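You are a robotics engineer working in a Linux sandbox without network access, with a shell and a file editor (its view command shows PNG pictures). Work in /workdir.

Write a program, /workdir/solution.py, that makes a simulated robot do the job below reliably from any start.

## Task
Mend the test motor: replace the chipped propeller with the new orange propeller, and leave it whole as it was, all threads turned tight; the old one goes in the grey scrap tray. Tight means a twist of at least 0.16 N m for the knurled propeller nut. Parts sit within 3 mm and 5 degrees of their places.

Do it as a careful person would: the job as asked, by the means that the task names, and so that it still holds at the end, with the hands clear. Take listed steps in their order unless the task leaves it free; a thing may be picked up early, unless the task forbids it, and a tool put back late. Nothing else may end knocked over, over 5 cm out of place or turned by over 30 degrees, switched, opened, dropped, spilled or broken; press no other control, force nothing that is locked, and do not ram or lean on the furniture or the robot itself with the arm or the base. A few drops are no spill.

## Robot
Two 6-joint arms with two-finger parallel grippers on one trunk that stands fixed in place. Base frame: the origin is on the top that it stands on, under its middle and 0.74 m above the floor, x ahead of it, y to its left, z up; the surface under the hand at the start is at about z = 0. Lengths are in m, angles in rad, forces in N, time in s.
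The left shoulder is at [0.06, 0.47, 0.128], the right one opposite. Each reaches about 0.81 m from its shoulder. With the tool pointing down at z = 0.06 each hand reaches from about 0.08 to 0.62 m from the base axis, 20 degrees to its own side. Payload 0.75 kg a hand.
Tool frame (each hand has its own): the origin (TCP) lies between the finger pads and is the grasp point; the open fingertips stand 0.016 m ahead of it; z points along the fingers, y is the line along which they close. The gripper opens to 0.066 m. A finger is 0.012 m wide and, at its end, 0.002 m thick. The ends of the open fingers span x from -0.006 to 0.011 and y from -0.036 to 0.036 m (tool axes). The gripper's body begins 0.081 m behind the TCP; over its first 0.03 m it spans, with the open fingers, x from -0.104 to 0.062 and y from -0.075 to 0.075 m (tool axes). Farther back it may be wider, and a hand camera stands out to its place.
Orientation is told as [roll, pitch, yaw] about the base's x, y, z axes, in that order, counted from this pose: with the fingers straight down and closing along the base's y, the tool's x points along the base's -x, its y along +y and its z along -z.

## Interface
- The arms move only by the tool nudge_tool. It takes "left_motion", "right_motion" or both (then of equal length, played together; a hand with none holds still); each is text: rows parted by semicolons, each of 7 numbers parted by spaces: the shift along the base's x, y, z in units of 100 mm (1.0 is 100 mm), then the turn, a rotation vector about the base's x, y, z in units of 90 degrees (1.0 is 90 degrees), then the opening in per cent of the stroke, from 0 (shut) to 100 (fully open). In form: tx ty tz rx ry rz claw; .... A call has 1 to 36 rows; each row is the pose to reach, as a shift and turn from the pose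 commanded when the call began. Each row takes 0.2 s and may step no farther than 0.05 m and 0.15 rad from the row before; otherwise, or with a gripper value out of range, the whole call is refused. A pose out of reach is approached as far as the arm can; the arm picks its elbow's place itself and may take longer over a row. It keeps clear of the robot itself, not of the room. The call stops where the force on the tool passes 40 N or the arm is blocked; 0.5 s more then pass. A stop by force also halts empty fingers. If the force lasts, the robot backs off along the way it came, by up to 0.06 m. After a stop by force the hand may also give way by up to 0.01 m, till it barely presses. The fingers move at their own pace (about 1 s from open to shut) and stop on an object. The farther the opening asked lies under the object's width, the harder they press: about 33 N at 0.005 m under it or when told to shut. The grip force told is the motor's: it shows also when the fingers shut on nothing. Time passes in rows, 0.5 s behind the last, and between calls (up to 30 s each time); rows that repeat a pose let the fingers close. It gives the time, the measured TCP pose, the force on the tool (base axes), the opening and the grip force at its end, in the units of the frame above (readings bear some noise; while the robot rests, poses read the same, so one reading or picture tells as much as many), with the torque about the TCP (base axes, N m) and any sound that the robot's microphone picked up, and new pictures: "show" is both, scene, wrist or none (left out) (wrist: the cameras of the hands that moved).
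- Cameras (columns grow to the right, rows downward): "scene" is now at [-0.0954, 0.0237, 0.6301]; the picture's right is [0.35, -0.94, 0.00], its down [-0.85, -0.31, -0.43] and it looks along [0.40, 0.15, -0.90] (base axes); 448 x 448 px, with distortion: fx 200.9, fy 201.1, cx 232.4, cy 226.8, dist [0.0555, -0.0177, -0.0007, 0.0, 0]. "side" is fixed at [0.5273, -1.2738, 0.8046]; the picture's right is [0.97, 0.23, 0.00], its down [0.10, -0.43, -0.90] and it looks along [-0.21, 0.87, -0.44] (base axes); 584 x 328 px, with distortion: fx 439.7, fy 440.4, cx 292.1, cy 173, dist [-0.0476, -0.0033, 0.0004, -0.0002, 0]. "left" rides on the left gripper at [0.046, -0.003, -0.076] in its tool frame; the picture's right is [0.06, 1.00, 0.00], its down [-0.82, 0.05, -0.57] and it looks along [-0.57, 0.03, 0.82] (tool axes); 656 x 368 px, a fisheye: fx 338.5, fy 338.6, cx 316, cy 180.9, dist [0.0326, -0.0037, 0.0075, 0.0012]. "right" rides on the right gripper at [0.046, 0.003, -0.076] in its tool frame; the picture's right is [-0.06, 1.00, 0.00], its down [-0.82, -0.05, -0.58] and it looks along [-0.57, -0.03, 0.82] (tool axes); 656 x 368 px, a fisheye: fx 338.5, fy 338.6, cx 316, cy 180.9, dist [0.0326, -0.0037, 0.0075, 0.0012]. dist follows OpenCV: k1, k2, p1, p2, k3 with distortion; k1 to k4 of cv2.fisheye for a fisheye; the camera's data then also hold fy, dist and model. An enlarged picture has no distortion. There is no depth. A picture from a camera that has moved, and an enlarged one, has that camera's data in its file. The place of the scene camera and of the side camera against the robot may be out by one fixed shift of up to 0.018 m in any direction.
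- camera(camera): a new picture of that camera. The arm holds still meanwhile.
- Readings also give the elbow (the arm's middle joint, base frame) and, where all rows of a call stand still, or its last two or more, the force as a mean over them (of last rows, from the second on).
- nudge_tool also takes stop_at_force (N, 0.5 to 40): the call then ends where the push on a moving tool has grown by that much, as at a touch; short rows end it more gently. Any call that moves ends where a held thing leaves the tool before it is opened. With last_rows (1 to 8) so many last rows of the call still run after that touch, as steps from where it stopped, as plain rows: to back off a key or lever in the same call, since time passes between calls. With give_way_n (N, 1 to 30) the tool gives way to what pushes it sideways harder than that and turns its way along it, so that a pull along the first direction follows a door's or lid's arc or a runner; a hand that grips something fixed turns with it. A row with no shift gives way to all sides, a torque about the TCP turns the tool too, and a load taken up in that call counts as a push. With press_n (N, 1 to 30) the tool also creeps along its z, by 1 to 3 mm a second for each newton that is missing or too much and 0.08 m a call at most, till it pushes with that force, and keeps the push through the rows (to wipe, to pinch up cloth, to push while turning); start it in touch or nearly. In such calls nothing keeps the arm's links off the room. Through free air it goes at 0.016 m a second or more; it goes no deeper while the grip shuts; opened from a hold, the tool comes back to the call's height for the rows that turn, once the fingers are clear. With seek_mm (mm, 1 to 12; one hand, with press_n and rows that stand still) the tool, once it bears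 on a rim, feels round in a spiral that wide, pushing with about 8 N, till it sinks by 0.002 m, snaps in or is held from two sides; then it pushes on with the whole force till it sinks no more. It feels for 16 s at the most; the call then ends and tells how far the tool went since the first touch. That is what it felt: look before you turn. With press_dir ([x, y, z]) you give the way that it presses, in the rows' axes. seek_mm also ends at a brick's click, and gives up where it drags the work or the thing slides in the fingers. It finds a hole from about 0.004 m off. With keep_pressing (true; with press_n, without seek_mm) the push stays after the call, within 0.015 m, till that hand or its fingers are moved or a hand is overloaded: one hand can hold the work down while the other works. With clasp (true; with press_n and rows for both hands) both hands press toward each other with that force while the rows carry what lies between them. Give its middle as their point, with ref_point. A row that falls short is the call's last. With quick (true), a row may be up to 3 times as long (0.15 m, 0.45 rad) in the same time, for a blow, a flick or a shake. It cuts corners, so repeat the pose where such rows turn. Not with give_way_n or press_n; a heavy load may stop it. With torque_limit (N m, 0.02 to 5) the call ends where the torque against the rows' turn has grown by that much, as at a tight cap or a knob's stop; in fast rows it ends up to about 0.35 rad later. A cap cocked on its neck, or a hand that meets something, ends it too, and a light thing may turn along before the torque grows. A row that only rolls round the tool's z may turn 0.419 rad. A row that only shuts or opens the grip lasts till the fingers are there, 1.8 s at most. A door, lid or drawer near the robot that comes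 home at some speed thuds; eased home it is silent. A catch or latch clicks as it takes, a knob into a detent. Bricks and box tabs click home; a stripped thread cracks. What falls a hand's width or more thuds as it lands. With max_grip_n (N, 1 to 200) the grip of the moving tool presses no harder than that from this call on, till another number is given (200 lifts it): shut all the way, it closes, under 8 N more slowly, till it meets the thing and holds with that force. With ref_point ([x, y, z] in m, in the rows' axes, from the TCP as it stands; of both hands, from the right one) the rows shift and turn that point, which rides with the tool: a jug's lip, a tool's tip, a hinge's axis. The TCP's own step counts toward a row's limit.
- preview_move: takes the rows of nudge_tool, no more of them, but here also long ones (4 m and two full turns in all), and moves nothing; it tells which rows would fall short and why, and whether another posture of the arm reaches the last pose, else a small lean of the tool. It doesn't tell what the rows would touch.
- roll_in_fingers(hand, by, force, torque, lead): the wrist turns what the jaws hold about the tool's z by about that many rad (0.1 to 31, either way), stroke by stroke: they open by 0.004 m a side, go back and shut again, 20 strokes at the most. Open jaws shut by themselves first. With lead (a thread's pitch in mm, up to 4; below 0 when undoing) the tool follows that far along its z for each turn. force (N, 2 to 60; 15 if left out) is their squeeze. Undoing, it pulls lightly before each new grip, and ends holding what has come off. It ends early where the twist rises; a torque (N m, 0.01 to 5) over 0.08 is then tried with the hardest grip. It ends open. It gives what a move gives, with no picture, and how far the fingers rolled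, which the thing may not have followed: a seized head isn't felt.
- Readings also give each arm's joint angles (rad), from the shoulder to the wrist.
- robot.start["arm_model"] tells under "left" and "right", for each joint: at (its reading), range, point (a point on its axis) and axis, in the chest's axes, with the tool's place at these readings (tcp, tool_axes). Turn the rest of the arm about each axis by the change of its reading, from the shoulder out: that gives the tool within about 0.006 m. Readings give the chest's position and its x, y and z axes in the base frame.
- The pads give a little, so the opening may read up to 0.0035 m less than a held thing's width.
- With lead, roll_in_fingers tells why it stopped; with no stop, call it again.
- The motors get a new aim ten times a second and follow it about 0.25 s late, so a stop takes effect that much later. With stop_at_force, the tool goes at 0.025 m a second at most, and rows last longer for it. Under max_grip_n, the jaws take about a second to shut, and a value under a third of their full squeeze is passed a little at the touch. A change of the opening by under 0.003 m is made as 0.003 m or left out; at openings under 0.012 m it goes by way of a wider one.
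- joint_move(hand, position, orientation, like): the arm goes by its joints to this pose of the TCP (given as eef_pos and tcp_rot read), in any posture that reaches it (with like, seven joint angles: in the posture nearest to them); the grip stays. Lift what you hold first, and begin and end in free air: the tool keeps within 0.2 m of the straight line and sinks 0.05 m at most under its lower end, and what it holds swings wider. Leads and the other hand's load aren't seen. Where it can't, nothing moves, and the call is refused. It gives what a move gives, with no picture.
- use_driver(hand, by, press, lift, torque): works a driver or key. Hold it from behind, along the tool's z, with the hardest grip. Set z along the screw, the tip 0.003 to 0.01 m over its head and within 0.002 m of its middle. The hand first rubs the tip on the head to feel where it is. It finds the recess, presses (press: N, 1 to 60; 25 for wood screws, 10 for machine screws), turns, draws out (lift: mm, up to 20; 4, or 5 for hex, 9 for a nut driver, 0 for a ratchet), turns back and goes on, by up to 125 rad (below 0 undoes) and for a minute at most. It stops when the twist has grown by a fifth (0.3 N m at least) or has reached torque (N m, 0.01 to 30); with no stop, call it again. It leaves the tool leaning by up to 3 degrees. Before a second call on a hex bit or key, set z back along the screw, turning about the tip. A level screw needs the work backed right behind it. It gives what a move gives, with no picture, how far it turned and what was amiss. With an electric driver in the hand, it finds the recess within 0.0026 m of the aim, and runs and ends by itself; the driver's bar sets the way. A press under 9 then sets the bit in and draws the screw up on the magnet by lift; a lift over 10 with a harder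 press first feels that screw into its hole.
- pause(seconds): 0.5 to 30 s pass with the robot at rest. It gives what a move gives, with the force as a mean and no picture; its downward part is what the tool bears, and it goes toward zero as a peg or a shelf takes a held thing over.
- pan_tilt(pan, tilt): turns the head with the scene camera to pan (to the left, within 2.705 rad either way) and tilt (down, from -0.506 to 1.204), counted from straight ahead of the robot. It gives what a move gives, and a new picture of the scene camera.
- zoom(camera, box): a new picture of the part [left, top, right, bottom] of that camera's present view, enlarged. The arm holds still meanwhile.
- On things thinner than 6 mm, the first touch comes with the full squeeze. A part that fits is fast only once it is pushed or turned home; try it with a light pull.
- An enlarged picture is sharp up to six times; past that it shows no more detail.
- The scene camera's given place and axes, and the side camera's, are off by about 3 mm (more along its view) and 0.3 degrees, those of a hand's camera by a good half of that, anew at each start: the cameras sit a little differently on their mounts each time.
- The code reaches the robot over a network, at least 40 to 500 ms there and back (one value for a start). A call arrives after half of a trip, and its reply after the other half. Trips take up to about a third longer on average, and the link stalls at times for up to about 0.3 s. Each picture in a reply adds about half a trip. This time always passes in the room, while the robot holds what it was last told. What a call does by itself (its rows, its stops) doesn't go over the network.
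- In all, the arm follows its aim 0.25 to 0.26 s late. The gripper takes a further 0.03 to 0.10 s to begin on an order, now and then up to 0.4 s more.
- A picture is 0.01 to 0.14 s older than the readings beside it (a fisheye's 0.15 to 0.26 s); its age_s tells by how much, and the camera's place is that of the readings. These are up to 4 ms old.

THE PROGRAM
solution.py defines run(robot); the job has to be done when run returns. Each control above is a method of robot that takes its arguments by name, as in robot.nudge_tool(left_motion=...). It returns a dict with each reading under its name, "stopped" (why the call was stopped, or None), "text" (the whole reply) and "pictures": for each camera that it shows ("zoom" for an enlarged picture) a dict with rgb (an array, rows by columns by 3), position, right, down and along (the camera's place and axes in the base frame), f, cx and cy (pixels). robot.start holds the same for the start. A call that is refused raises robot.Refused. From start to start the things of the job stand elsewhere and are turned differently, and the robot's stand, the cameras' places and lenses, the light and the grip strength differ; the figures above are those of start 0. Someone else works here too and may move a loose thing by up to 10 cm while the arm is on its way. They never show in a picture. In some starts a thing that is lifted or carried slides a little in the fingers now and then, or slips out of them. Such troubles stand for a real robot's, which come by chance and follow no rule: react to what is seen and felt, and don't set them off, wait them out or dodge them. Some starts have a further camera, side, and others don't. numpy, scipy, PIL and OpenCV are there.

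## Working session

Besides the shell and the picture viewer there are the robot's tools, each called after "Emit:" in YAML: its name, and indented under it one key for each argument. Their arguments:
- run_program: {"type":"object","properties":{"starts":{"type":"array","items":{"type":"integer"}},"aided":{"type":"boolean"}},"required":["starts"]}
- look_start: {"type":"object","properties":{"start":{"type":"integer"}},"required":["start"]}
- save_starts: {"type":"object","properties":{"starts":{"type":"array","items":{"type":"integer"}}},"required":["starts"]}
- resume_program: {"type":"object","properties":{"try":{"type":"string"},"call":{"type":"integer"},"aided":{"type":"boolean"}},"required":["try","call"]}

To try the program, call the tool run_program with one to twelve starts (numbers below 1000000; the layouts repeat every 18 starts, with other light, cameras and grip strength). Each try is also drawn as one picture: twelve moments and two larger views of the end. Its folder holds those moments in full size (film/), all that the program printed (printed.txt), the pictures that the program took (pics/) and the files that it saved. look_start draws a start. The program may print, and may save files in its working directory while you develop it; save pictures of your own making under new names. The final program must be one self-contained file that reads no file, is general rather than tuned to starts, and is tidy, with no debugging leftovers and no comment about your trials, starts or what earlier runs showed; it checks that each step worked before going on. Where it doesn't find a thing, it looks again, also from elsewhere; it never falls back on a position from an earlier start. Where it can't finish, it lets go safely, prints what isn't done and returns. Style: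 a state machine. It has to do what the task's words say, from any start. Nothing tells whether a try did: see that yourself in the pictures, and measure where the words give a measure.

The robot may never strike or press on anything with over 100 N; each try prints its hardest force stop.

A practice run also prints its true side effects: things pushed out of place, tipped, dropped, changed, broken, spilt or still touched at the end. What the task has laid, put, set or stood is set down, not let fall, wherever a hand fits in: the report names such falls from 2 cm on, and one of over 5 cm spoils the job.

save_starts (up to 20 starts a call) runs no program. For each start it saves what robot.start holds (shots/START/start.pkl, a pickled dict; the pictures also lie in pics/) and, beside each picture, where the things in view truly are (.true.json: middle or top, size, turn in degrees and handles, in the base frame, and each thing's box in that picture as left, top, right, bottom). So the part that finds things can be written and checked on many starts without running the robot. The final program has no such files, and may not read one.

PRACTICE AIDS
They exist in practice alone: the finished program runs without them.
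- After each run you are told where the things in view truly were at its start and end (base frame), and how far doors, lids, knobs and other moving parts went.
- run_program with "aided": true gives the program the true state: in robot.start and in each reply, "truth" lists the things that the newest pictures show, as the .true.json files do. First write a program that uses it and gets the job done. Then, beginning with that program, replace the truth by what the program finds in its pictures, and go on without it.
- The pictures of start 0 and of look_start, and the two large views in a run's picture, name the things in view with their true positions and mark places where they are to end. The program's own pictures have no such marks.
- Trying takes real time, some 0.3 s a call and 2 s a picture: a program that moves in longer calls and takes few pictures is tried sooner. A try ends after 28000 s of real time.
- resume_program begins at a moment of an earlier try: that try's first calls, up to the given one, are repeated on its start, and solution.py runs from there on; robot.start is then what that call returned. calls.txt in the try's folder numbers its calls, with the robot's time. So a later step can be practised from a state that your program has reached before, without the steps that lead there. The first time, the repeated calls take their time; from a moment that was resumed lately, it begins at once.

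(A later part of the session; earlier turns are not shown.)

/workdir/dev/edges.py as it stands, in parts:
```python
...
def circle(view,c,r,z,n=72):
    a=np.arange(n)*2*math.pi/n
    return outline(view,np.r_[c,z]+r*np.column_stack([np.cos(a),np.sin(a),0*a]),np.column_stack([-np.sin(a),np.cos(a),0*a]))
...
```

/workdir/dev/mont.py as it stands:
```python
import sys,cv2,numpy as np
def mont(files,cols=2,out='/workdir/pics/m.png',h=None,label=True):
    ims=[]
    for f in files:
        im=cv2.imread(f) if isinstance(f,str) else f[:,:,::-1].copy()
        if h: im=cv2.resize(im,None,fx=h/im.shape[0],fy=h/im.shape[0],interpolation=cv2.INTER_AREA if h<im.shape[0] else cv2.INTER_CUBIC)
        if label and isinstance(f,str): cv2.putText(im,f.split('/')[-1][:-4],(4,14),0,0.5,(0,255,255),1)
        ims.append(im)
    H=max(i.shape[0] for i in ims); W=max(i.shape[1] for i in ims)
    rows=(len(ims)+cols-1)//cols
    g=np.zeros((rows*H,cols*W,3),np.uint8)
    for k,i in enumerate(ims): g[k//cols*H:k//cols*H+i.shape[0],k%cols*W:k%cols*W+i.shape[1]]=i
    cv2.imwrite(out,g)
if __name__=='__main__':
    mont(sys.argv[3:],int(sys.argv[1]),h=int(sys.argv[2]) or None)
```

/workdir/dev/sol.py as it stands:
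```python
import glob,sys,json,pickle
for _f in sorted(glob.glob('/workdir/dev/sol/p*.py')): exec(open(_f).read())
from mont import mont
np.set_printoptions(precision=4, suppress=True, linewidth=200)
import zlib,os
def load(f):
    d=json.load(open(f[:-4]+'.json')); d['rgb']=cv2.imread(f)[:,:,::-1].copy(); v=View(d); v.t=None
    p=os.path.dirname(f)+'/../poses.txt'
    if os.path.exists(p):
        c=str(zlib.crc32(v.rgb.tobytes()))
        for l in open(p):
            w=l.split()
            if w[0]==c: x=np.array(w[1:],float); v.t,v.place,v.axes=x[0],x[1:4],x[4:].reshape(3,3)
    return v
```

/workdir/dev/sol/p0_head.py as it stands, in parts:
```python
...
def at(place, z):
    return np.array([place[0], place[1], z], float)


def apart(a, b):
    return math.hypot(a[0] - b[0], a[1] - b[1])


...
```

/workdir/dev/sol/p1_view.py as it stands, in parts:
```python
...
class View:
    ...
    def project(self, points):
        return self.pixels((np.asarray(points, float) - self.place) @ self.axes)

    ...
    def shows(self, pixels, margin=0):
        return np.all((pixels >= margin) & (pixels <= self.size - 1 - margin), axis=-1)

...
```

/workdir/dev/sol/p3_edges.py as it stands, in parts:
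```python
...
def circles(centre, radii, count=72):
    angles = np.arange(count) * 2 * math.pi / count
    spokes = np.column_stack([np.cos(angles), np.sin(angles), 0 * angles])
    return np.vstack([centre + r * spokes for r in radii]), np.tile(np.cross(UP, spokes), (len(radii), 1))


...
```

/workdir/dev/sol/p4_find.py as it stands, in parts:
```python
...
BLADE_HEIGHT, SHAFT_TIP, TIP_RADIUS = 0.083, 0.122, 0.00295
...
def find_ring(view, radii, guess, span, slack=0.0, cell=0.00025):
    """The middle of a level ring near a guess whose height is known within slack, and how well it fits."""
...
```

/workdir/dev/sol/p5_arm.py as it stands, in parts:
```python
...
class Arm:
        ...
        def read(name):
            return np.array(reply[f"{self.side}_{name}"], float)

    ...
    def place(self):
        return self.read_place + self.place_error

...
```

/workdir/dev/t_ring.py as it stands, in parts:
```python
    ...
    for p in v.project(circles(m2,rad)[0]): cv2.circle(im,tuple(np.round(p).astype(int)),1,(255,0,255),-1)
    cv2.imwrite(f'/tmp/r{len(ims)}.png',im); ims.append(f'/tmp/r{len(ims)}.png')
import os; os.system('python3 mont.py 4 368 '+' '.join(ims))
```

Emit:
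run_program:
  starts: [0,2,3]
  aided: true

```text
start 0: the program ran to its end; ended at 1052 s after 729 calls; force stops 0; side effects: none; picture: runs/038_start0/film.png
truly, at the start (base frame, m): motor test stand middle [0.325, 0.084, 0.061], turned -130.0 degrees; orange propeller middle [0.293, 0.359, 0.006], turned -160.0 degrees; white spinner cone middle [0.325, 0.084, 0.115], turned -130.0 degrees; chipped propeller middle [0.331, 0.092, 0.083], turned -130.0 degrees; scrap top [0.219, -0.121, 0.004], turned -94.0 degrees; grey scrap tray middle [0.219, -0.121, 0.011], turned -94.0 degrees; yellow supply lead middle [0.266, -0.25, 0.003]; leaflet middle [0.573, 0.118, 0.133], turned -95.0 degrees; yellow plug middle [0.305, -0.29, 0.006], turned -90.0 degrees; white plug middle [0.325, -0.343, 0.006], turned -90.0 degrees
truly, at the end (base frame, m): motor test stand middle [0.323, 0.086, 0.061], turned -129.0 degrees; orange propeller middle [0.323, 0.086, 0.083], turned 51.0 degrees; white spinner cone middle [0.323, 0.086, 0.115], turned -143.0 degrees; chipped propeller middle [0.232, -0.122, 0.01], turned 178.0 degrees; scrap top [0.219, -0.117, 0.004], turned -94.0 degrees; white plug middle [0.325, -0.447, 0.006], turned -90.0 degrees; white lead middle [0.229, -0.395, 0.002]; red plug middle [0.328, -0.493, 0.006], turned -90.0 degrees; white plug middle [0.325, -0.343, 0.006], turned -90.0 degrees; yellow plug middle [0.305, -0.29, 0.006], turned -90.0 degrees; yellow supply lead middle [0.266, -0.25, 0.003]; purple hard-case pack middle [0.422, -0.625, 0.028], turned -90.0 degrees; grey scrap tray middle [0.219, -0.117, 0.011], turned -94.0 degrees
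1.] -129 0] [orangpro [323.  86.  83.] 51 0] [whitecon [249. 227. 188.] 164 1] [chipppro [ 232. -122.   10.] 178 0] [thickwas [323.  86.  93.] -140 0] [knurlnut [323.  86. 104.] 11 0]
    settle 994.8 [ 0.6 -0.2 -1.6]
    creep [-0.5 -0.8  0.8]
    look 996.1 True [15.8  0.5 -0. ] [-0.6  3.4  3.7] tcp [314.3 121.6 187.1]
    find spinner [311.5 119.1 215.3] d [-1.7 -1.   0.4] 0.83
    hold [  3.9   0.6 -28.2] 0.2
    tip [339.2  81.5] d [-0.4  0.4] 0.95
    settle 1000.0 [-0.3  0.6  0.7]
    creep [ 0.  -0.1 -0.7]
    look 1001.2 True [17.2  1.4  0. ] [-0.7  3.4  3.8] tcp [343.9  84.4 150.5]
    find spinner [340.7  82.2 178.6] d [-0.3  0.4 -0.2] 0.89
    hold [  3.8   1.1 -28. ] 0.2
    settle 1004.9 [-0.1  0.4 -0.8]
    slide 1008.8 True [0.8 0.2 0.3] z 136.7 F [ 1.9 -3.   2.8]
    slide 1014.8 True [ 0.5 -0.1 -0.3] z 112.3 F [ 1.8 -3.2  4.2]
    grip 1016.2 55.0 55.2 tcp [342.2  84.2 111.6] F [-0.8  0.4 -0.2]
    settle 1018.1 [0.3 1.1 0.8]
    creep [0.  0.1 0.8]
    look 1019.4 True [16.8  1.1 -0.2] [-0.6  3.4  3.6] tcp [340.4  82.5 164.8]
    look 1019.4 True [16.9  0.9 -0.4] [-0.6  3.4  3.7] tcp [340.5  82.3 164.6]
    find spinner [339.7  81.8 139. ] d [0.5 0.3 0. ] 0.73
    plate [339.8  81.2] 50.8 0.46
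    blades 50.4 0.5
== 30 t=1019.4 SNAP_ON spinner [motorsta [323.  86.  61.] -129 0] [orangpro [323.  86.  83.] 51 0] [whitecon [322.  86. 116.] -143 0] [chipppro [ 232. -122.   10.] 178 0] [thickwas [323.  86.  93.] -140 0] [knurlnut [323.  86. 104.] 11 0]
    settle 1019.4 [1.1 1.9 0.4]
    look 1019.4 True [17.1  1.1 -0.2] [-0.6  3.5  3.7] tcp [340.7  82.5 164.8]
    find spinner [339.9  81.9 139. ] d [0.2 0.1 0. ] 0.78
    grip 1023.4 16.0 16.2 tcp [339.5  80.9 166.5] F [ 0.9 -0.1 -1.5]
    settle 1027.3 [-0.6  0.1 -1.7]
    slide 1032.5 True [-0.1  0.3 -0.3] z 151.7 F [-4.3  8.6 -2.3]
      SOUND 1043.1 heard: snap {'heard': 'snap'}
    press 1043.1 True tcp [342.   83.1 150.5] F [ 0.1 -0.4 20. ] 15.0
    grip 1046.5 61.0 60.9 tcp [343.2  84.8 165.2] F [ 2.4 -2.9  3. ]
== 31 t=1046.5 INSPECT  [motorsta [323.  86.  61.] -129 0] [orangpro [323.  86.  83.] 51 0] [whitecon [323.  86. 115.] -143 0] [chipppro [ 232. -122.   10.] 178 0] [thickwas [323.  86.  93.] -140 0] [knurlnut [323.  86. 104.] 11 0]
== 32 t=1051.5 DONE  [motorsta [323.  86.  61.] -129 0] [orangpro [323.  86.  83.] 51 0] [whitecon [323.  86. 115.] -143 0] [chipppro [ 232. -122.   10.] 178 0] [thickwas [323.  86.  93.] -140 0] [knurlnut [323.  86. 104.] 11 0]
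The motor is mended.

start 2: the program ran to its end; ended at 954 s after 621 calls; force stops 0; side effects: none; picture: runs/038_start2/film.png
truly, at the start (base frame, m): motor test stand middle [0.376, 0.106, 0.061], turned -44.0 degrees; orange propeller middle [0.288, 0.234, 0.006], turned 177.0 degrees; white spinner cone middle [0.376, 0.106, 0.115], turned -44.0 degrees; chipped propeller middle [0.369, 0.113, 0.083], turned -44.0 degrees; scrap top [0.215, -0.078, 0.004], turned -105.0 degrees; grey scrap tray middle [0.215, -0.078, 0.011], turned -105.0 degrees; yellow supply lead middle [0.266, -0.201, 0.003]; yellow plug middle [0.305, -0.24, 0.006], turned -90.0 degrees; leaflet middle [0.593, 0.125, 0.133], turned -91.0 degrees; white plug middle [0.324, -0.293, 0.006], turned -90.0 degrees; white lead middle [0.229, -0.345, 0.002]; white plug middle [0.324, -0.397, 0.006], turned -90.0 degrees
truly, at the end (base frame, m): motor test stand middle [0.376, 0.105, 0.061], turned -44.0 degrees; orange propeller middle [0.376, 0.106, 0.083], turned -44.0 degrees; white spinner cone middle [0.376, 0.105, 0.115], turned -43.0 degrees; chipped propeller middle [0.224, -0.082, 0.01], turned 165.0 degrees; scrap top [0.215, -0.078, 0.004], turned -105.0 degrees; red plug middle [0.328, -0.443, 0.006], turned -90.0 degrees; white plug middle [0.324, -0.397, 0.006], turned -90.0 degrees; white lead middle [0.229, -0.345, 0.002]; white plug middle [0.324, -0.293, 0.006], turned -90.0 degrees; purple hard-case pack middle [0.422, -0.575, 0.028], turned -90.0 degrees; yellow plug middle [0.305, -0.24, 0.006], turned -90.0 degrees; yellow supply lead middle [0.266, -0.201, 0.003]; grey scrap tray middle [0.215, -0.078, 0.011], turned -105.0 degrees
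    grip 905.9 55.0 55.2 tcp [389.4 103.3 112.6] F [-4.   5.8 -3.5]
    settle 908.0 [ 1.8 -2.2  0.2]
    creep [ 0.3 -0.7  2.1]
    look 909.3 True [14.7 -2.3  1.8] [-1.8  2.4 -0.3] tcp [388.6 103.3 166.6]
    look 909.3 True [14.6 -2.4  1.8] [-1.8  2.4 -0.3] tcp [388.5 103.2 166.6]
    find spinner [392.5 100.8 139. ] d [-0.4  0.6  0. ] 0.86
    plate [393.2 100. ] 135.9 0.4
    blades 135.7 0.5
== 23 t=909.3 SNAP_ON spinner [motorsta [376. 105.  61.] -44 0] [orangpro [376. 106.  83.] -44 0] [whitecon [376. 106. 116.] -44 0] [chipppro [224. -82.  10.] 165 0] [knurlnut [376. 105. 104.] 27 0] [thickwas [376. 106.  93.] -72 0]
    settle 909.3 [ 1.4 -0.9 -1.6]
    look 909.3 True [14.9 -2.3  2.2] [-1.8  2.4 -0.3] tcp [388.8 103.3 167. ]
    find spinner [392.5 100.8 139. ] d [0.1 0.  0. ] 0.84
    grip 913.5 16.0 16.2 tcp [388.5 103.  167.3] F [ 8.1 -9.8  3. ]
    settle 916.6 [-0.4 -0.4  0.5]
    slide 922.0 True [-0.4  0.3 -0.1] z 151.5 F [ 4.1 -6.5  4.4]
      SOUND 924.9 heard: snap {'heard': 'snap'}
      STOP 924.9 nudge_tool stopped in row 1 (left hand): the held thing left the tool; the commanded pose is now the measured one
SNAP_ON (spinner): a move was stopped (stopped in row 1 (left hand): the held thing left the tool; the commanded pose is now the measured one)
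== 24 t=928.7 SNAP_ON spinner [motorsta [376. 105.  61.] -44 0] [orangpro [376. 106.  83.] -44 0] [whitecon [376. 105. 115.] -43 0] [chipppro [224. -82.  10.] 165 0] [knurlnut [376. 105. 104.] 27 0] [thickwas [376. 106.  93.] -72 0]
    settle 930.0 [-0.1 -0.6  1.6]
    creep [-0.4  0.  -0.8]
    look 931.4 True [15.  -2.4  2.3] [-1.8  2.4 -0.2] tcp [389.8 102.8 162.7]
    find spinner [393.1 100.5 139. ] d [ 0.6 -0.4 -0. ] 0.76
    grip 933.6 16.0 16.4 tcp [389.6 103.4 162.2] F [-1.4  0.9 -0.3]
    settle 934.6 [ 0.3 -0.2 -0.1]
    slide 939.9 True [-0.4  1.1 -0.6] z 152.0 F [ 4.3 -3.9  4.2]
    press 939.9 True tcp [390.8 100.8 152. ] F [ 4.3 -3.9  4.2] 16.4
    grip 943.0 61.0 60.9 tcp [391.3 102.1 169.7] F [-2.6  2.8 -1.6]
== 25 t=943.0 INSPECT  [motorsta [376. 105.  61.] -44 0] [orangpro [376. 106.  83.] -44 0] [whitecon [376. 105. 115.] -43 0] [chipppro [224. -82.  10.] 165 0] [knurlnut [376. 105. 104.] 27 0] [thickwas [376. 106.  93.] -72 0]
== 26 t=952.9 DONE  [motorsta [376. 105.  61.] -44 0] [orangpro [376. 106.  83.] -44 0] [whitecon [376. 105. 115.] -43 0] [chipppro [224. -82.  10.] 165 0] [knurlnut [376. 105. 104.] 27 0] [thickwas [376. 106.  93.] -72 0]
The motor is mended.

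start 3: the program ran to its end; ended at 259 s after 154 calls; force stops 0; side effects: none; picture: runs/038_start3/film.png
truly, at the start (base frame, m): motor test stand middle [0.255, 0.153, 0.061], turned -86.0 degrees; orange propeller middle [0.361, 0.317, 0.006], turned 153.0 degrees; white spinner cone middle [0.255, 0.153, 0.115], turned -86.0 degrees; chipped propeller middle [0.254, 0.163, 0.083], turned -86.0 degrees; scrap top [0.226, -0.038, 0.004], turned -87.0 degrees; white plug middle [0.324, -0.447, 0.006], turned -90.0 degrees; red plug middle [0.328, -0.493, 0.006], turned -90.0 degrees; purple hard-case pack middle [0.422, -0.625, 0.028], turned -90.0 degrees; white plug middle [0.324, -0.343, 0.006], turned -90.0 degrees; white lead middle [0.229, -0.395, 0.002]; yellow plug middle [0.305, -0.29, 0.006], turned -90.0 degrees; yellow supply lead middle [0.266, -0.251, 0.003]
truly, at the end (base frame, m): motor test stand middle [0.254, 0.154, 0.061], turned -86.0 degrees; orange propeller middle [0.361, 0.317, 0.006], turned 153.0 degrees; thick washer middle [0.254, 0.154, 0.093], turned -86.0 degrees; knurled propeller nut middle [0.254, 0.154, 0.105], turned -117.0 degrees; white spinner cone middle [0.411, 0.112, 0.024], turned 38.0 degrees; chipped propeller middle [0.254, 0.164, 0.083], turned -86.0 degrees; scrap top [0.226, -0.038, 0.004], turned -87.0 degrees; white plug middle [0.324, -0.447, 0.006], turned -90.0 degrees; red plug middle [0.328, -0.493, 0.006], turned -90.0 degrees; purple hard-case pack middle [0.422, -0.625, 0.028], turned -90.0 degrees; white plug middle [0.324, -0.343, 0.006], turned -90.0 degrees; white lead middle [0.229, -0.395, 0.002]; yellow plug middle [0.305, -0.29, 0.006], turned -90.0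 degrees; yellow supply lead middle [0.266, -0.251, 0.003]
not show where it was
== 11 t=182.1 SURVEY  [motorsta [254. 154.  61.] -86 0] [orangpro [361. 317.   6.] 153 0] [whitecon [411. 112.  24.] 38 0] [chipppro [254. 164.  83.] -86 0] [knurlnut [254. 154. 105.] -117 0] [thickwas [254. 154.  93.] -86 0]
    creep [ 0.4  0.1 -0.3]
    grip 184.5 66.0 65.9 tcp [268.9 148.9 187. ] F [ 0.8 -1.  -1.8]
    plate [250.7 149.5] 3.5 0.64
    plate [271.1 148.6] 3.7 0.61
    stance [93.7  0. ] mount [ 1.5 -2.3 -4.5] 0.88 mat [ 172. -178.  517.  368.]
    creep [ 0.  -0.9 -0.1]
    look 199.6 True [17.8 -5.5  1.2] [ 1.  -1.6  2.3] tcp [271.9 112.3 202.7]
    plate [271.3 149.1] 3.9 0.61
    stance [93.9  0. ] mount [ 1.5 -2.3 -4.5] 0.89 mat [ 172. -178.  517.  368.]
== 12 t=199.6 UNSCREW nut [motorsta [254. 154.  61.] -86 0] [orangpro [361. 317.   6.] 153 0] [whitecon [411. 112.  24.] 38 0] [chipppro [254. 164.  83.] -86 0] [knurlnut [254. 154. 105.] -117 0] [thickwas [254. 154.  93.] -86 0]
    settle 213.6 [ 0.  -0.1  0.1]
    creep [-0.1  0.1 -0.5]
    look 214.7 True [17.8 -6.7  1.4] [ 1.2 -1.8  2. ] tcp [268.9 150.1 149.6]
    tip [270.6 149.1] d [-0.7  0. ] 0.77
UNSCREW (nut): the motor does not show where it was
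== 13 t=216.3 SURVEY  [motorsta [254. 154.  61.] -86 0] [orangpro [361. 317.   6.] 153 0] [whitecon [411. 112.  24.] 38 0] [chipppro [254. 164.  83.] -86 0] [knurlnut [254. 154. 105.] -117 0] [thickwas [254. 154.  93.] -86 0]
    creep [ 0.4  0.1 -0.4]
    grip 218.3 66.0 65.9 tcp [270.2 151.9 186.3] F [ 2.2 -1.6 -0.4]
    plate [250.7 149.5] 3.5 0.61
    plate [271.  148.6] 3.7 0.61
    stance [93.7  0. ] mount [ 1.5 -2.3 -4.5] 0.89 mat [ 172. -178.  517.  368.]
    creep [ 0.2 -1.2  0.2]
    look 233.5 True [17.5 -5.8  1.3] [ 1.  -1.7  2.3] tcp [270.  108.8 202.6]
    plate [271.2 149. ] 3.8 0.67
    stance [93.8  0. ] mount [ 1.5 -2.3 -4.5] 0.89 mat [ 172. -178.  517.  368.]
== 14 t=233.5 UNSCREW nut [motorsta [254. 154.  61.] -86 0] [orangpro [361. 317.   6.] 153 0] [whitecon [411. 112.  24.] 38 0] [chipppro [254. 164.  83.] -86 0] [knurlnut [254. 154. 105.] -117 0] [thickwas [254. 154.  93.] -86 0]
    settle 247.5 [ 0.9 -0.5 -1.1]
    creep [-0.1  0.5 -1. ]
    look 248.5 True [18.4 -6.8  1.1] [ 1.3 -1.8  2. ] tcp [268.8 151.  149.9]
    tip [270.7 148.9] d [-0.5 -0.1] 0.75
UNSCREW (nut): the motor does not show where it was
Not done: the new propeller is not on the motor; the spinner is not on the motor; the chipped propeller is not in the tray; the nut is not tight; the spinner has not snapped home.
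```

```bash
cd /workdir/runs/; for r in 038_start0 038_start2 038_start3; do echo $r; grep -B4 "^[A-Z_]* *(.*): \|^[A-Z_]*: " $r/printed.txt | cut -c1-130 | head -60; done; grep -h "^    tip" 038*/printed.txt | awk '{print $NF}' | tr '\n' ' '; echo; grep -h "^    tilt" 038*/printed.txt | awk '{print $NF}' | tr '\n' ' '; grep -h "seated" 038*/printed.txt | cut -c1-60
```

```text
038_start0
    grip 95.9 36.0 36.3 tcp [342.2  79.5 116.3] F [ 1.5 -2.1  0.1]
    roll 99.5 -2.85 -2.837 T 0.0 tcp [341.5  79.  116.5] F [ 0.8 -1.2 -0.1] 36.3
    look 100.8 True [18.4  2.4  0.1] [-0.5  3.5  4.2] tcp [341.4  79.  116.5]
    tip [341.3  79. ] d [-0.1 -0.1] 0.75
UNSCREW (nut): the motor does not show where it was
--
    grip 170.4 36.0 35.7 tcp [342.6  80.6 120.1] F [-1.3  3.5 -2.6]
    roll 174.0 -2.85 -2.842 T 0.02 tcp [342.3  80.1 120.5] F [-1.8  2.6 -2.6] 35.7
    look 175.3 True [18.1  2.4  0. ] [-0.5  3.4  4.2] tcp [342.   79.7 120.6]
    tip [341.1  79. ] d [-0.2 -0.2] 0.76
UNSCREW (nut): the motor does not show where it was
--
    grip 229.4 36.0 35.5 tcp [341.8  79.3 120.3] F [ 1.2 -1.9  0.6]
    roll 233.0 -2.85 -2.841 T -0.02 tcp [341.6  79.3 118.7] F [-3.2  5.6 -3.4] 35.5
    look 234.2 True [18.5  2.5 -0.1] [-0.6  3.5  4.2] tcp [342.   79.2 118.7]
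    tip [341.3  79.1] d [0.  0.1] 0.77
UNSCREW (nut): the motor does not show where it was
--
    grip 330.9 0.0 24.8 tcp [343.9  82.2 123.2] F [-2.6  2.9 -1.4]
    slide 338.7 False [ 0.3 -0.7 22.6] z 123.8 F [  0.5  -1.7 -15.2]
    slide 338.7 True [ 0.3 -0.7 -0.6] z 123.8 F [  0.5  -1.7 -15.2]
    grip 340.0 42.0 41.7 tcp [342.6  83.1 124.1] F [-1.5  1.9 -2.8]
TAKE_OFF (nut): it does not come off
--
    grip 897.9 36.0 35.5 tcp [341.2  81.7 116.7] F [-0.1  1.8 -2.2]
    roll 900.7 2.85 2.843 T 0.0 tcp [340.8  82.  116.6] F [ 1.2 -1.  -0.6] 35.5
    look 902.0 True [17.8  1.9  0. ] [-0.5  3.5  4.3] tcp [340.7  81.9 116.8]
    tip [339.4  80.9] d [ 0. -0.] 0.77
SCREW_ON (nut): the motor does not show where it was
038_start2
    find washer [406.3 302.1   8. ] d [0.6 0.3 0. ] 0.98
    creep [-0.3  0.  -1. ]
    look 482.1 True [14.6 -3.5  1.4] [-2.3  1.3  1.3] tcp [402.  302.4  38.7]
    find washer [413.3 305.7   8. ] d [7.  3.5 0. ] 0.15
PICK_UP (washer): it does not show from close by
== 14 t=486.2 PICK_UP washer [motorsta [376. 106.  61.] -44 0] [orangpro [375. 106.  83.] -44 0] [whitecon [230.  36.  24.] -126 0
    creep [-0.3  0.1 -0.9]
    look 490.1 True [14.3 -4.3  1.3] [-2.6  1.4  0.6] tcp [419.3 304.  117. ]
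    find washer [407.7 296.4   8. ] d [ 1.4 -5.7 -0. ] 0.12
PICK_UP (washer): it is not where it was
--
    settle 916.6 [-0.4 -0.4  0.5]
    slide 922.0 True [-0.4  0.3 -0.1] z 151.5 F [ 4.1 -6.5  4.4]
      SOUND 924.9 heard: snap {'heard': 'snap'}
      STOP 924.9 nudge_tool stopped in row 1 (left hand): the held thing left the tool; the commanded pose is now the measured one
SNAP_ON (spinner): a move was stopped (stopped in row 1 (left hand): the held thing left the tool; the commanded pose is now the m
038_start3
    settle 60.9 [-1.   0.7 -0.3]
    creep [-0.4 -0.2 -1.3]
    look 62.0 True [17.9 -6.8  1.1] [ 1.3 -1.7  2. ] tcp [271.2 151.  150.3]
    tip [271.1 148.5] d [-0.6 -0.6] 0.78
UNSCREW (nut): the motor does not show where it was
--
    settle 94.9 [ 0.4 -0.1 -0.3]
    creep [-0.3 -0.1 -0.7]
    look 96.0 True [18.2 -6.8  1. ] [ 1.3 -1.7  2. ] tcp [269.1 149.5 149.3]
    tip [271.3 148.6] d [-0.3 -0.1] 0.73
UNSCREW (nut): the motor does not show where it was
--
    settle 129.1 [-0.3 -0.1 -0.2]
    creep [ 0.   0.2 -0.5]
    look 130.2 True [18.3 -6.6  1.3] [ 1.3 -1.7  1.9] tcp [270.4 150.  149.5]
    tip [271.2 148.5] d [-0.4 -0.3] 0.76
UNSCREW (nut): the motor does not show where it was
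--
    grip 175.7 36.0 36.5 tcp [270.3 149.3 116.3] F [-1.4 -0.2  1.5]
    roll 179.1 -2.85 -2.839 T 0.03 tcp [270.3 149.3 116.3] F [0.1 0.6 0.5] 36.5
    look 180.2 True [18.  -7.3  0.8] [ 1.3 -1.6  1.7] tcp [270.2 149.  116.4]
    tip [271.  148.7] d [-0.2  0.4] 0.76
UNSCREW (nut): the motor does not show where it was
--
    settle 213.6 [ 0.  -0.1  0.1]
    creep [-0.1  0.1 -0.5]
    look 214.7 True [17.8 -6.7  1.4] [ 1.2 -1.8  2. ] tcp [268.9 150.1 149.6]
    tip [270.6 149.1] d [-0.7  0. ] 0.77
UNSCREW (nut): the motor does not show where it was
--
    settle 247.5 [ 0.9 -0.5 -1.1]
    creep [-0.1  0.5 -1. ]
    look 248.5 True [18.4 -6.8  1.1] [ 1.3 -1.8  2. ] tcp [268.8 151.  149.9]
    tip [270.7 148.9] d [-0.5 -0.1] 0.75
UNSCREW (nut): the motor does not show where it was
0.78 0.83 0.75 0.84 0.91 0.79 0.76 0.84 0.91 0.77 0.84 0.9 0.8 0.97 0.88 0.87 0.97 0.96 0.95 0.84 0.98 0.85 0.97 0.81 0.98 0.97 0.95 0.95 0.92 0.9 0.86 0.82 0.79 0.77 0.97 0.78 0.81 0.95 0.86 0.89 0.8 0.82 0.81 0.81 0.83 0.84 0.84 0.91 0.97 0.89 0.89 0.92 0.93 0.96 0.95 0.9 0.97 0.96 0.94 0.89 0.87 0.87 0.81 0.79 0.82 0.97 0.78 0.73 0.76 0.82 0.86 0.76 0.77 0.75 
-0.7 -0.6 1.6 0.5 0.1 0.1 0.1 1.1 -0.6 0.2 -0.1 -0.8 0.3 0.2 1.1 -0.0 -0.8 0.0     seated 0.09230764109348795 0.7742224931716919
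    seated 0.09727955697856125 0.6583983898162842
    seated 0.1184896765956721 0.9114273190498352
    seated 0.09051337307617584 0.813412606716156
    seated 0.09693620698685874 0.6888755559921265
    seated 0.11896261648141823 0.9005221128463745
```

```bash
cd /workdir/dev; grep -h -A3 "seated" ../runs/038*/printed.txt | grep "^==\|seated" | cut -c1-130 | head -4; cat > t_tip.py <<'E'
exec(open('sol.py').read())
import re
ims=[]
for r in sys.argv[1:]:
  st=None
  for l in open(f'../runs/{r}/printed.txt'):
    if l.startswith('    tip'): st=np.array(re.findall(r'[-\d.]+',l)[:2],float)/1000; break
  res=[]
  for f in sorted(glob.glob(f'../runs/{r}/pics/*_zoom.png')):
    v=load(f)
    if v.t is None or v.place[2]>0.4: continue
    p=v.project(at(st,SHAFT_TIP))
    if not v.shows(p,60) or apart(v.place,st)>0.08: continue
    m,s=find_ring(v,[TIP_RADIUS],at(st,SHAFT_TIP),0.005,cell=0.00015)
    if apart(m,st)<0.003 and s>0.6: res.append((s,f,m,v))
  res.sort(key=lambda x:x[0])
  for s,f,m,v in res[:4]+res[-1:]:
    im=v.rgb[:,:,::-1].copy()
    for p in v.project(circles(m,[TIP_RADIUS],16)[0]): cv2.circle(im,tuple(np.round(p).astype(int)),1,(255,0,255),-1)
    cv2.putText(im,f'{s:.2f}',(5,40),0,0.8,(255,255,0),2)
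    cv2.imwrite(f'/tmp/r{len(ims)}.png',im); ims.append(f'/tmp/r{len(ims)}.png')
os.system('python3 mont.py 5 280 '+' '.join(ims))
E
python3 t_tip.py 038_start0 038_start2 038_start3
```

```text
    seated 0.09230764109348795 0.7742224931716919
== 21 t=641.1 PICK_UP washer [motorsta [323.  85.  61.] -129 0] [orangpro [323.  86.  83.] 51 0] [whitecon [254. 229.  24.] 166 0]
    seated 0.09727955697856125 0.6583983898162842
== 23 t=707.2 PICK_UP nut [motorsta [323.  85.  61.] -129 0] [orangpro [323.  86.  83.] 51 0] [whitecon [254. 229.  24.] 166 0] [c
```

View /workdir/pics/m.png

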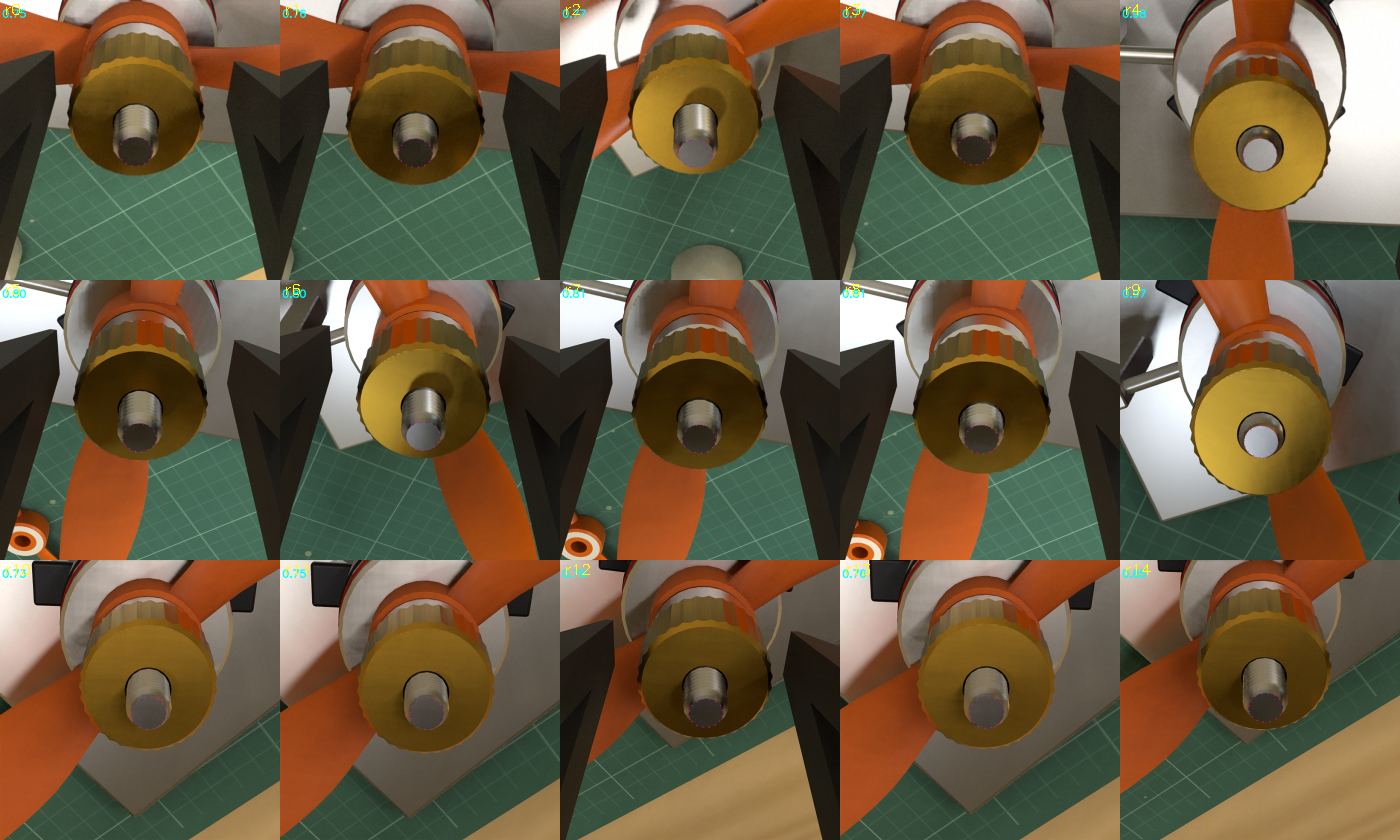

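```bash
cd /workdir/dev; ls -la . sol; cat build.sh; cat dbg.py; wc -l sol/*.py
```

```text
.:
total 23372
drwxr-xr-x 3 agent agent     4096 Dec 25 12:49 .
drwxr-xr-x 8 agent agent     4096 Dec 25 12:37 ..
-rw-r--r-- 1 agent agent    24896 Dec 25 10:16 005_start0.npy
-rw-r--r-- 1 agent agent    24896 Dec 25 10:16 005_start4.npy
-rw-r--r-- 1 agent agent 23620472 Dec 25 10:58 018_start0.views.pkl
-rw-r--r-- 1 agent agent      381 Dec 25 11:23 a10.py
-rw-r--r-- 1 agent agent      614 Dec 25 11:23 a11.py
-rw-r--r-- 1 agent agent     1293 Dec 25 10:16 a2.py
-rw-r--r-- 1 agent agent      371 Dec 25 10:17 a3.py
-rw-r--r-- 1 agent agent      813 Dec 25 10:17 a4.py
-rw-r--r-- 1 agent agent     1006 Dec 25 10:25 a5.py
-rw-r--r-- 1 agent agent     1284 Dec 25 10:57 a6.py
-rw-r--r-- 1 agent agent     1513 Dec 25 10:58 a7.py
-rw-r--r-- 1 agent agent     1242 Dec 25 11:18 a8.py
-rw-r--r-- 1 agent agent     1098 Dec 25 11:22 a9.py
-rw-r--r-- 1 agent agent      935 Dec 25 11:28 b1.py
-rw-r--r-- 1 agent agent      630 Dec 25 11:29 b2.py
-rw-r--r-- 1 agent agent     2414 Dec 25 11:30 b3.py
-rw-r--r-- 1 agent agent      586 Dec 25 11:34 b4.py
-rw-r--r-- 1 agent agent      412 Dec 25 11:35 b5.py
-rw-r--r-- 1 agent agent     1821 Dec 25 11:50 b6.py
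-rw-r--r-- 1 agent agent     1024 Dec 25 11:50 b7.py
-rw-r--r-- 1 agent agent     2048 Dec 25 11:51 b8.py
-rw-r--r-- 1 agent agent     3047 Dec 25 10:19 base.py
-rwxr-xr-x 1 agent agent      443 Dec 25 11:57 build.sh
-rw-r--r-- 1 agent agent     2143 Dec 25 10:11 cam.py
-rw-r--r-- 1 agent agent     6009 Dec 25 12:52 dbg.py
-rw-r--r-- 1 agent agent      883 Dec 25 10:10 e1.py
-rw-r--r-- 1 agent agent      692 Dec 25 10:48 e10.py
-rw-r--r-- 1 agent agent     1332 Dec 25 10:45 e11.py
-rw-r--r-- 1 agent agent     1800 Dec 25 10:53 e12.py
-rw-r--r-- 1 agent agent     1245 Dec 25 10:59 e13.py
-rw-r--r-- 1 agent agent      350 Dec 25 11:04 e14.py
-rw-r--r-- 1 agent agent      675 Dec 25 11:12 e15.py
-rw-r--r-- 1 agent agent      297 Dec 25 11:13 e16.py
-rw-r--r-- 1 agent agent      604 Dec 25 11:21 e17.py
-rw-r--r-- 1 agent agent     1059 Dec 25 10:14 e2.py
-rw-r--r-- 1 agent agent     1101 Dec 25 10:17 e3.py
-rw-r--r-- 1 agent agent     1283 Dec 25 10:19 e4.py
-rw-r--r-- 1 agent agent      445 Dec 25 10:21 e5.py
-rw-r--r-- 1 agent agent      917 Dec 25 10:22 e6.py
-rw-r--r-- 1 agent agent      800 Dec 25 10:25 e7.py
-rw-r--r-- 1 agent agent     1191 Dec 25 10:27 e8.py
-rw-r--r-- 1 agent agent      806 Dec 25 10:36 e9.py
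-rw-r--r-- 1 agent agent     2176 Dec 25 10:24 edges.py
-rw-r--r-- 1 agent agent     5255 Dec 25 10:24 grid.py
-rw-r--r-- 1 agent agent     2978 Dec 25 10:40 hand.py
-rw-r--r-- 1 agent agent     4473 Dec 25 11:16 hand2.py
-rw-r--r-- 1 agent agent      816 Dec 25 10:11 mont.py
-rw-r--r-- 1 agent agent      362 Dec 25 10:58 off.py
-rw-r--r-- 1 agent agent     1938 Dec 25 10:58 ring.py
drwxr-xr-x 2 agent agent     4096 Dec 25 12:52 sol
-rw-r--r-- 1 agent agent      590 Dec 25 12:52 sol.py
-rw-r--r-- 1 agent agent     1935 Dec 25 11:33 t1.py
-rw-r--r-- 1 agent agent      680 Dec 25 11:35 t2.py
-rw-r--r-- 1 agent agent      643 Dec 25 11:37 t3.py
-rw-r--r-- 1 agent agent      930 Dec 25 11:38 t4.py
-rw-r--r-- 1 agent agent     2743 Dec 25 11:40 t5.py
-rw-r--r-- 1 agent agent     1537 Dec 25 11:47 t6.py
-rw-r--r-- 1 agent agent      674 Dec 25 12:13 t_like.py
-rw-r--r-- 1 agent agent     1036 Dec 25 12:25 t_ring.py
-rw-r--r-- 1 agent agent      972 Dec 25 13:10 t_tip.py

sol:
total 92
drwxr-xr-x 2 agent agent  4096 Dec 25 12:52 .
drwxr-xr-x 3 agent agent  4096 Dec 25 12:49 ..
-rw-r--r-- 1 agent agent  2204 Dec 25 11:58 p0_head.py
-rw-r--r-- 1 agent agent  3970 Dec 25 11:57 p1_view.py
-rw-r--r-- 1 agent agent  5510 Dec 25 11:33 p2_grid.py
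-rw-r--r-- 1 agent agent  3738 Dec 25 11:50 p3_edges.py
-rw-r--r-- 1 agent agent  8363 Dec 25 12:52 p4_find.py
-rw-r--r-- 1 agent agent 12388 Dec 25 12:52 p5_arm.py
-rw-r--r-- 1 agent agent  5337 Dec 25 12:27 p6_eyes.py
-rw-r--r-- 1 agent agent 27906 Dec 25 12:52 p7_job.py
#!/bin/bash
# build.sh final | dev | RUN STATE
cd /workdir/dev
if [ "$1" = final ]; then cat sol/p*.py > ../solution.py; exit; fi
cat sol/p*.py dbg.py > ../solution.py
if [ "$1" != dev ]; then
  sed -i "s#^RESUME = None#RESUME = '/workdir/runs/$1/state$2.pkl'#" ../solution.py
  T=$(grep "^== $2 t=" ../runs/$1/printed.txt | sed 's/.* t=\([0-9.]*\).*/\1/')
  grep " $T s" ../runs/$1/calls.txt | tail -3
fi
python3 -m py_compile ../solution.py


# ================= development wrapper
import pickle, traceback, os
np.set_printoptions(precision=1, suppress=True, linewidth=200)
RESUME = None
VERBOSE = 1
class Proxy:
    def __init__(s, robot):
        s._r = robot; s.start = robot.start; s.Refused = robot.Refused; s.t = robot.start.get('time_s', 0); s.truth = {}; s.n = 0
    def __getattr__(s, k):
        f = getattr(s._r, k)
        def g(**kw):
            r = f(**kw); s.t = r.get('time_s', s.t); s.n += 1
            for o in r.get('truth') or []: s.truth[o['name']] = dict(o, t=s.t)
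            for l in r.get('text', '').split('\n'):
                if 'sound' in l.lower() or 'heard' in l.lower(): print('      SOUND', s.t, l, {k: v for k, v in r.items() if 'hear' in k or 'sound' in k})
            if r.get('stopped'): print('      STOP', s.t, k, r['stopped'])
            return r
        return g
def mm(x): return np.round(np.asarray(x, float) * 1000, 1)
def wrap(owner, name, after):
    f = owner[name] if isinstance(owner, dict) else getattr(owner, name)
    def g(*a, **k):
        r = f(*a, **k)
        try: after(r, *a, **k)
        except Exception: traceback.print_exc()
        return r
    if isinstance(owner, dict): owner[name] = g
    else: setattr(owner, name, g)
def run(robot):
    P = Proxy(robot); G = globals(); G = Job.work.__globals__
    def say(*a): print('   ', *a)
    wrap(Eyes, 'look', lambda r, e: say('look', P.t, e.fixed, mm(e.arm.place_error), np.degrees(turn_of(e.arm.axes_error)), 'tcp', mm(e.arm.place)))
    wrap(G, 'blade_direction', lambda r, *a: say('blades', round(math.degrees(r[0]), 1), round(r[1], 2)))
    wrap(G, 'find_rectangle', lambda r, v, g, sp, h, *a: h is TRAY_HALVES and say('trayshare', round(r[2], 2)))
    wrap(G, 'likeness', lambda r, *a: say('likeness', round(r, 2)))
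    _rest = Arm.come_to_rest
    def come_to_rest(a):
        p, st = a.read_place, a.still; _rest(a)
        if not st and np.abs(a.read_place - p).max() > 0.0004: say('creep', mm(a.read_place - p))
    Arm.come_to_rest = come_to_rest
    import zlib
    def pose(v):
        with open('poses.txt', 'a') as f: f.write(f'{zlib.crc32(np.ascontiguousarray(v.rgb).tobytes())} {P.t} ' + ' '.join(f'{x:.6f}' for x in np.r_[v.place, v.axes.ravel()]) + '\n')
    for nm in ('look', 'close_up', 'overview'): wrap(Eyes, nm, lambda r, *a, **k: pose(r))
    wrap(G, 'ring_on_shaft', lambda r, *a: say('onshaft', mm(r[0]), round(r[1], 2)))
    wrap(G, 'find_ring', lambda r, v, rad, g, *a, **k: len(rad) == 1 and say('tip', mm(r[0][:2]), 'd', mm(r[0] - g)[:2], round(r[1], 2)))
    wrap(Arm, 'press', lambda r, a, *b, **k: say('press', P.t, r, 'tcp', mm(a.place), 'F', a.force, mm(a.width)))
    wrap(G, 'find_plate', lambda r, *a: say('plate', mm(r[0][:2]), round(math.degrees(r[1]), 1), round(r[2], 2)))
    wrap(Part, 'find', lambda r, p, v, g, *a, **k: say('find', p.name, mm(r[0]), 'd', mm(r[0] - g), round(r[1], 2)))
    wrap(Job, 'see_tray', lambda r, j, *a: say('tray', mm(j.tray[0]), round(math.degrees(j.tray[1]), 1)))
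    wrap(Job, 'check_hold', lambda r, j: say('hold', mm(j.hold), round(math.degrees(j.hold_skew), 1)))
    wrap(Job, 'choose_stance', lambda r, j: say('stance', np.degrees(j.stance), 'mount', mm(j.eyes.mount - j.eyes.told_mount), round(j.eyes.mount_fit, 2), 'mat', mm(j.eyes.mat).ravel()))
    wrap(Arm, 'slide', lambda r, a, p, *b, **k: say('slide', P.t, r, mm(p - a.place), 'z', mm(a.place[2]), 'F', a.force))
    wrap(Arm, 'settle', lambda r, a, p, *b, **k: say('settle', P.t, mm(p - a.place)))
    wrap(Arm, 'grip', lambda r, a, g, *b: say('grip', P.t, mm(g), mm(a.width), 'tcp', mm(a.place), 'F', a.force))
    wrap(Arm, 'roll', lambda r, a, to, **k: say('roll', P.t, round(to, 2), round(a.joints[ROLL], 3), 'T', a.twist, 'tcp', mm(a.place), 'F', a.force, mm(a.width)))
    if RESUME:
        job = pickle.load(open(RESUME, 'rb')) if False else None
        job = Job.__new__(Job); job.__dict__ = unpack(pickle.load(open(RESUME, 'rb')), P)
    else:
        job = Job(P)
    step = job.next_step; count = [0]
    def next_step():
        st, part = step(); count[0] += 1
        names = ('stand', 'nut', 'washer', 'spinner', 'propeller')
        print(f'== {count[0]} t={P.t} {st.name} {part.name if part else ""}', ' '.join(f"[{n.split()[0][:5]}{n.split()[-1][:3]} {mm(o['centre'])} {o['yaw']:.0f} {o['tilt']:.0f}]" for n, o in P.truth.items() if any(k in n for k in names) and 'centre' in o))
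        pickle.dump(pack(job), open(f'state{count[0]}.pkl', 'wb'))
        return st, part
    job.next_step = next_step
    job.work()
def pack(job):
    parts = [k for k, v in job.__dict__.items() if isinstance(v, Part) and k not in ('held', 'lost')]
    def p(v):
        if isinstance(v, Part): return ('PART', [k for k in parts if getattr(job, k) is v][0])
        if isinstance(v, (Arm, Eyes, View, Plan)): return ('OBJ', type(v).__name__, {k: p(x) for k, x in v.__dict__.items() if k not in ('robot', 'arm', 'tone')})
        if isinstance(v, list): return [p(x) for x in v]
        return v
    return {k: p(v) for k, v in job.__dict__.items() if k not in ('robot', 'next_step', 'failures') and k not in parts}, {k: getattr(job, k).__dict__ for k in parts}
def unpack(data, robot):
    d, ps = data; parts = {}
    for k, v in ps.items(): parts[k] = Part.__new__(Part); parts[k].__dict__ = v
    def u(v):
        if isinstance(v, tuple) and len(v) and isinstance(v[0], str) and v[0] == 'PART': return parts[v[1]]
        if isinstance(v, tuple) and len(v) and isinstance(v[0], str) and v[0] == 'OBJ':
            c = dict(Arm=Arm, Eyes=Eyes, View=View, Plan=Plan)[v[1]]; o = c.__new__(c); o.__dict__ = {k: u(x) for k, x in v[2].items()}
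            if c is View: o.tone = 50 * np.log(o.rgb.astype(np.float32) + 12)
            return o
        if isinstance(v, list): return [u(x) for x in v]
        return v
    d = {k: u(v) for k, v in d.items()}; d.update(parts, robot=robot, failures=Counter())
    d['arm'].robot = d['eyes'].robot = robot; d['eyes'].arm = d['arm']
    return d
   78 sol/p0_head.py
   94 sol/p1_view.py
  108 sol/p2_grid.py
   72 sol/p3_edges.py
  167 sol/p4_find.py
  245 sol/p5_arm.py
  107 sol/p6_eyes.py
  587 sol/p7_job.py
 1458 total
```

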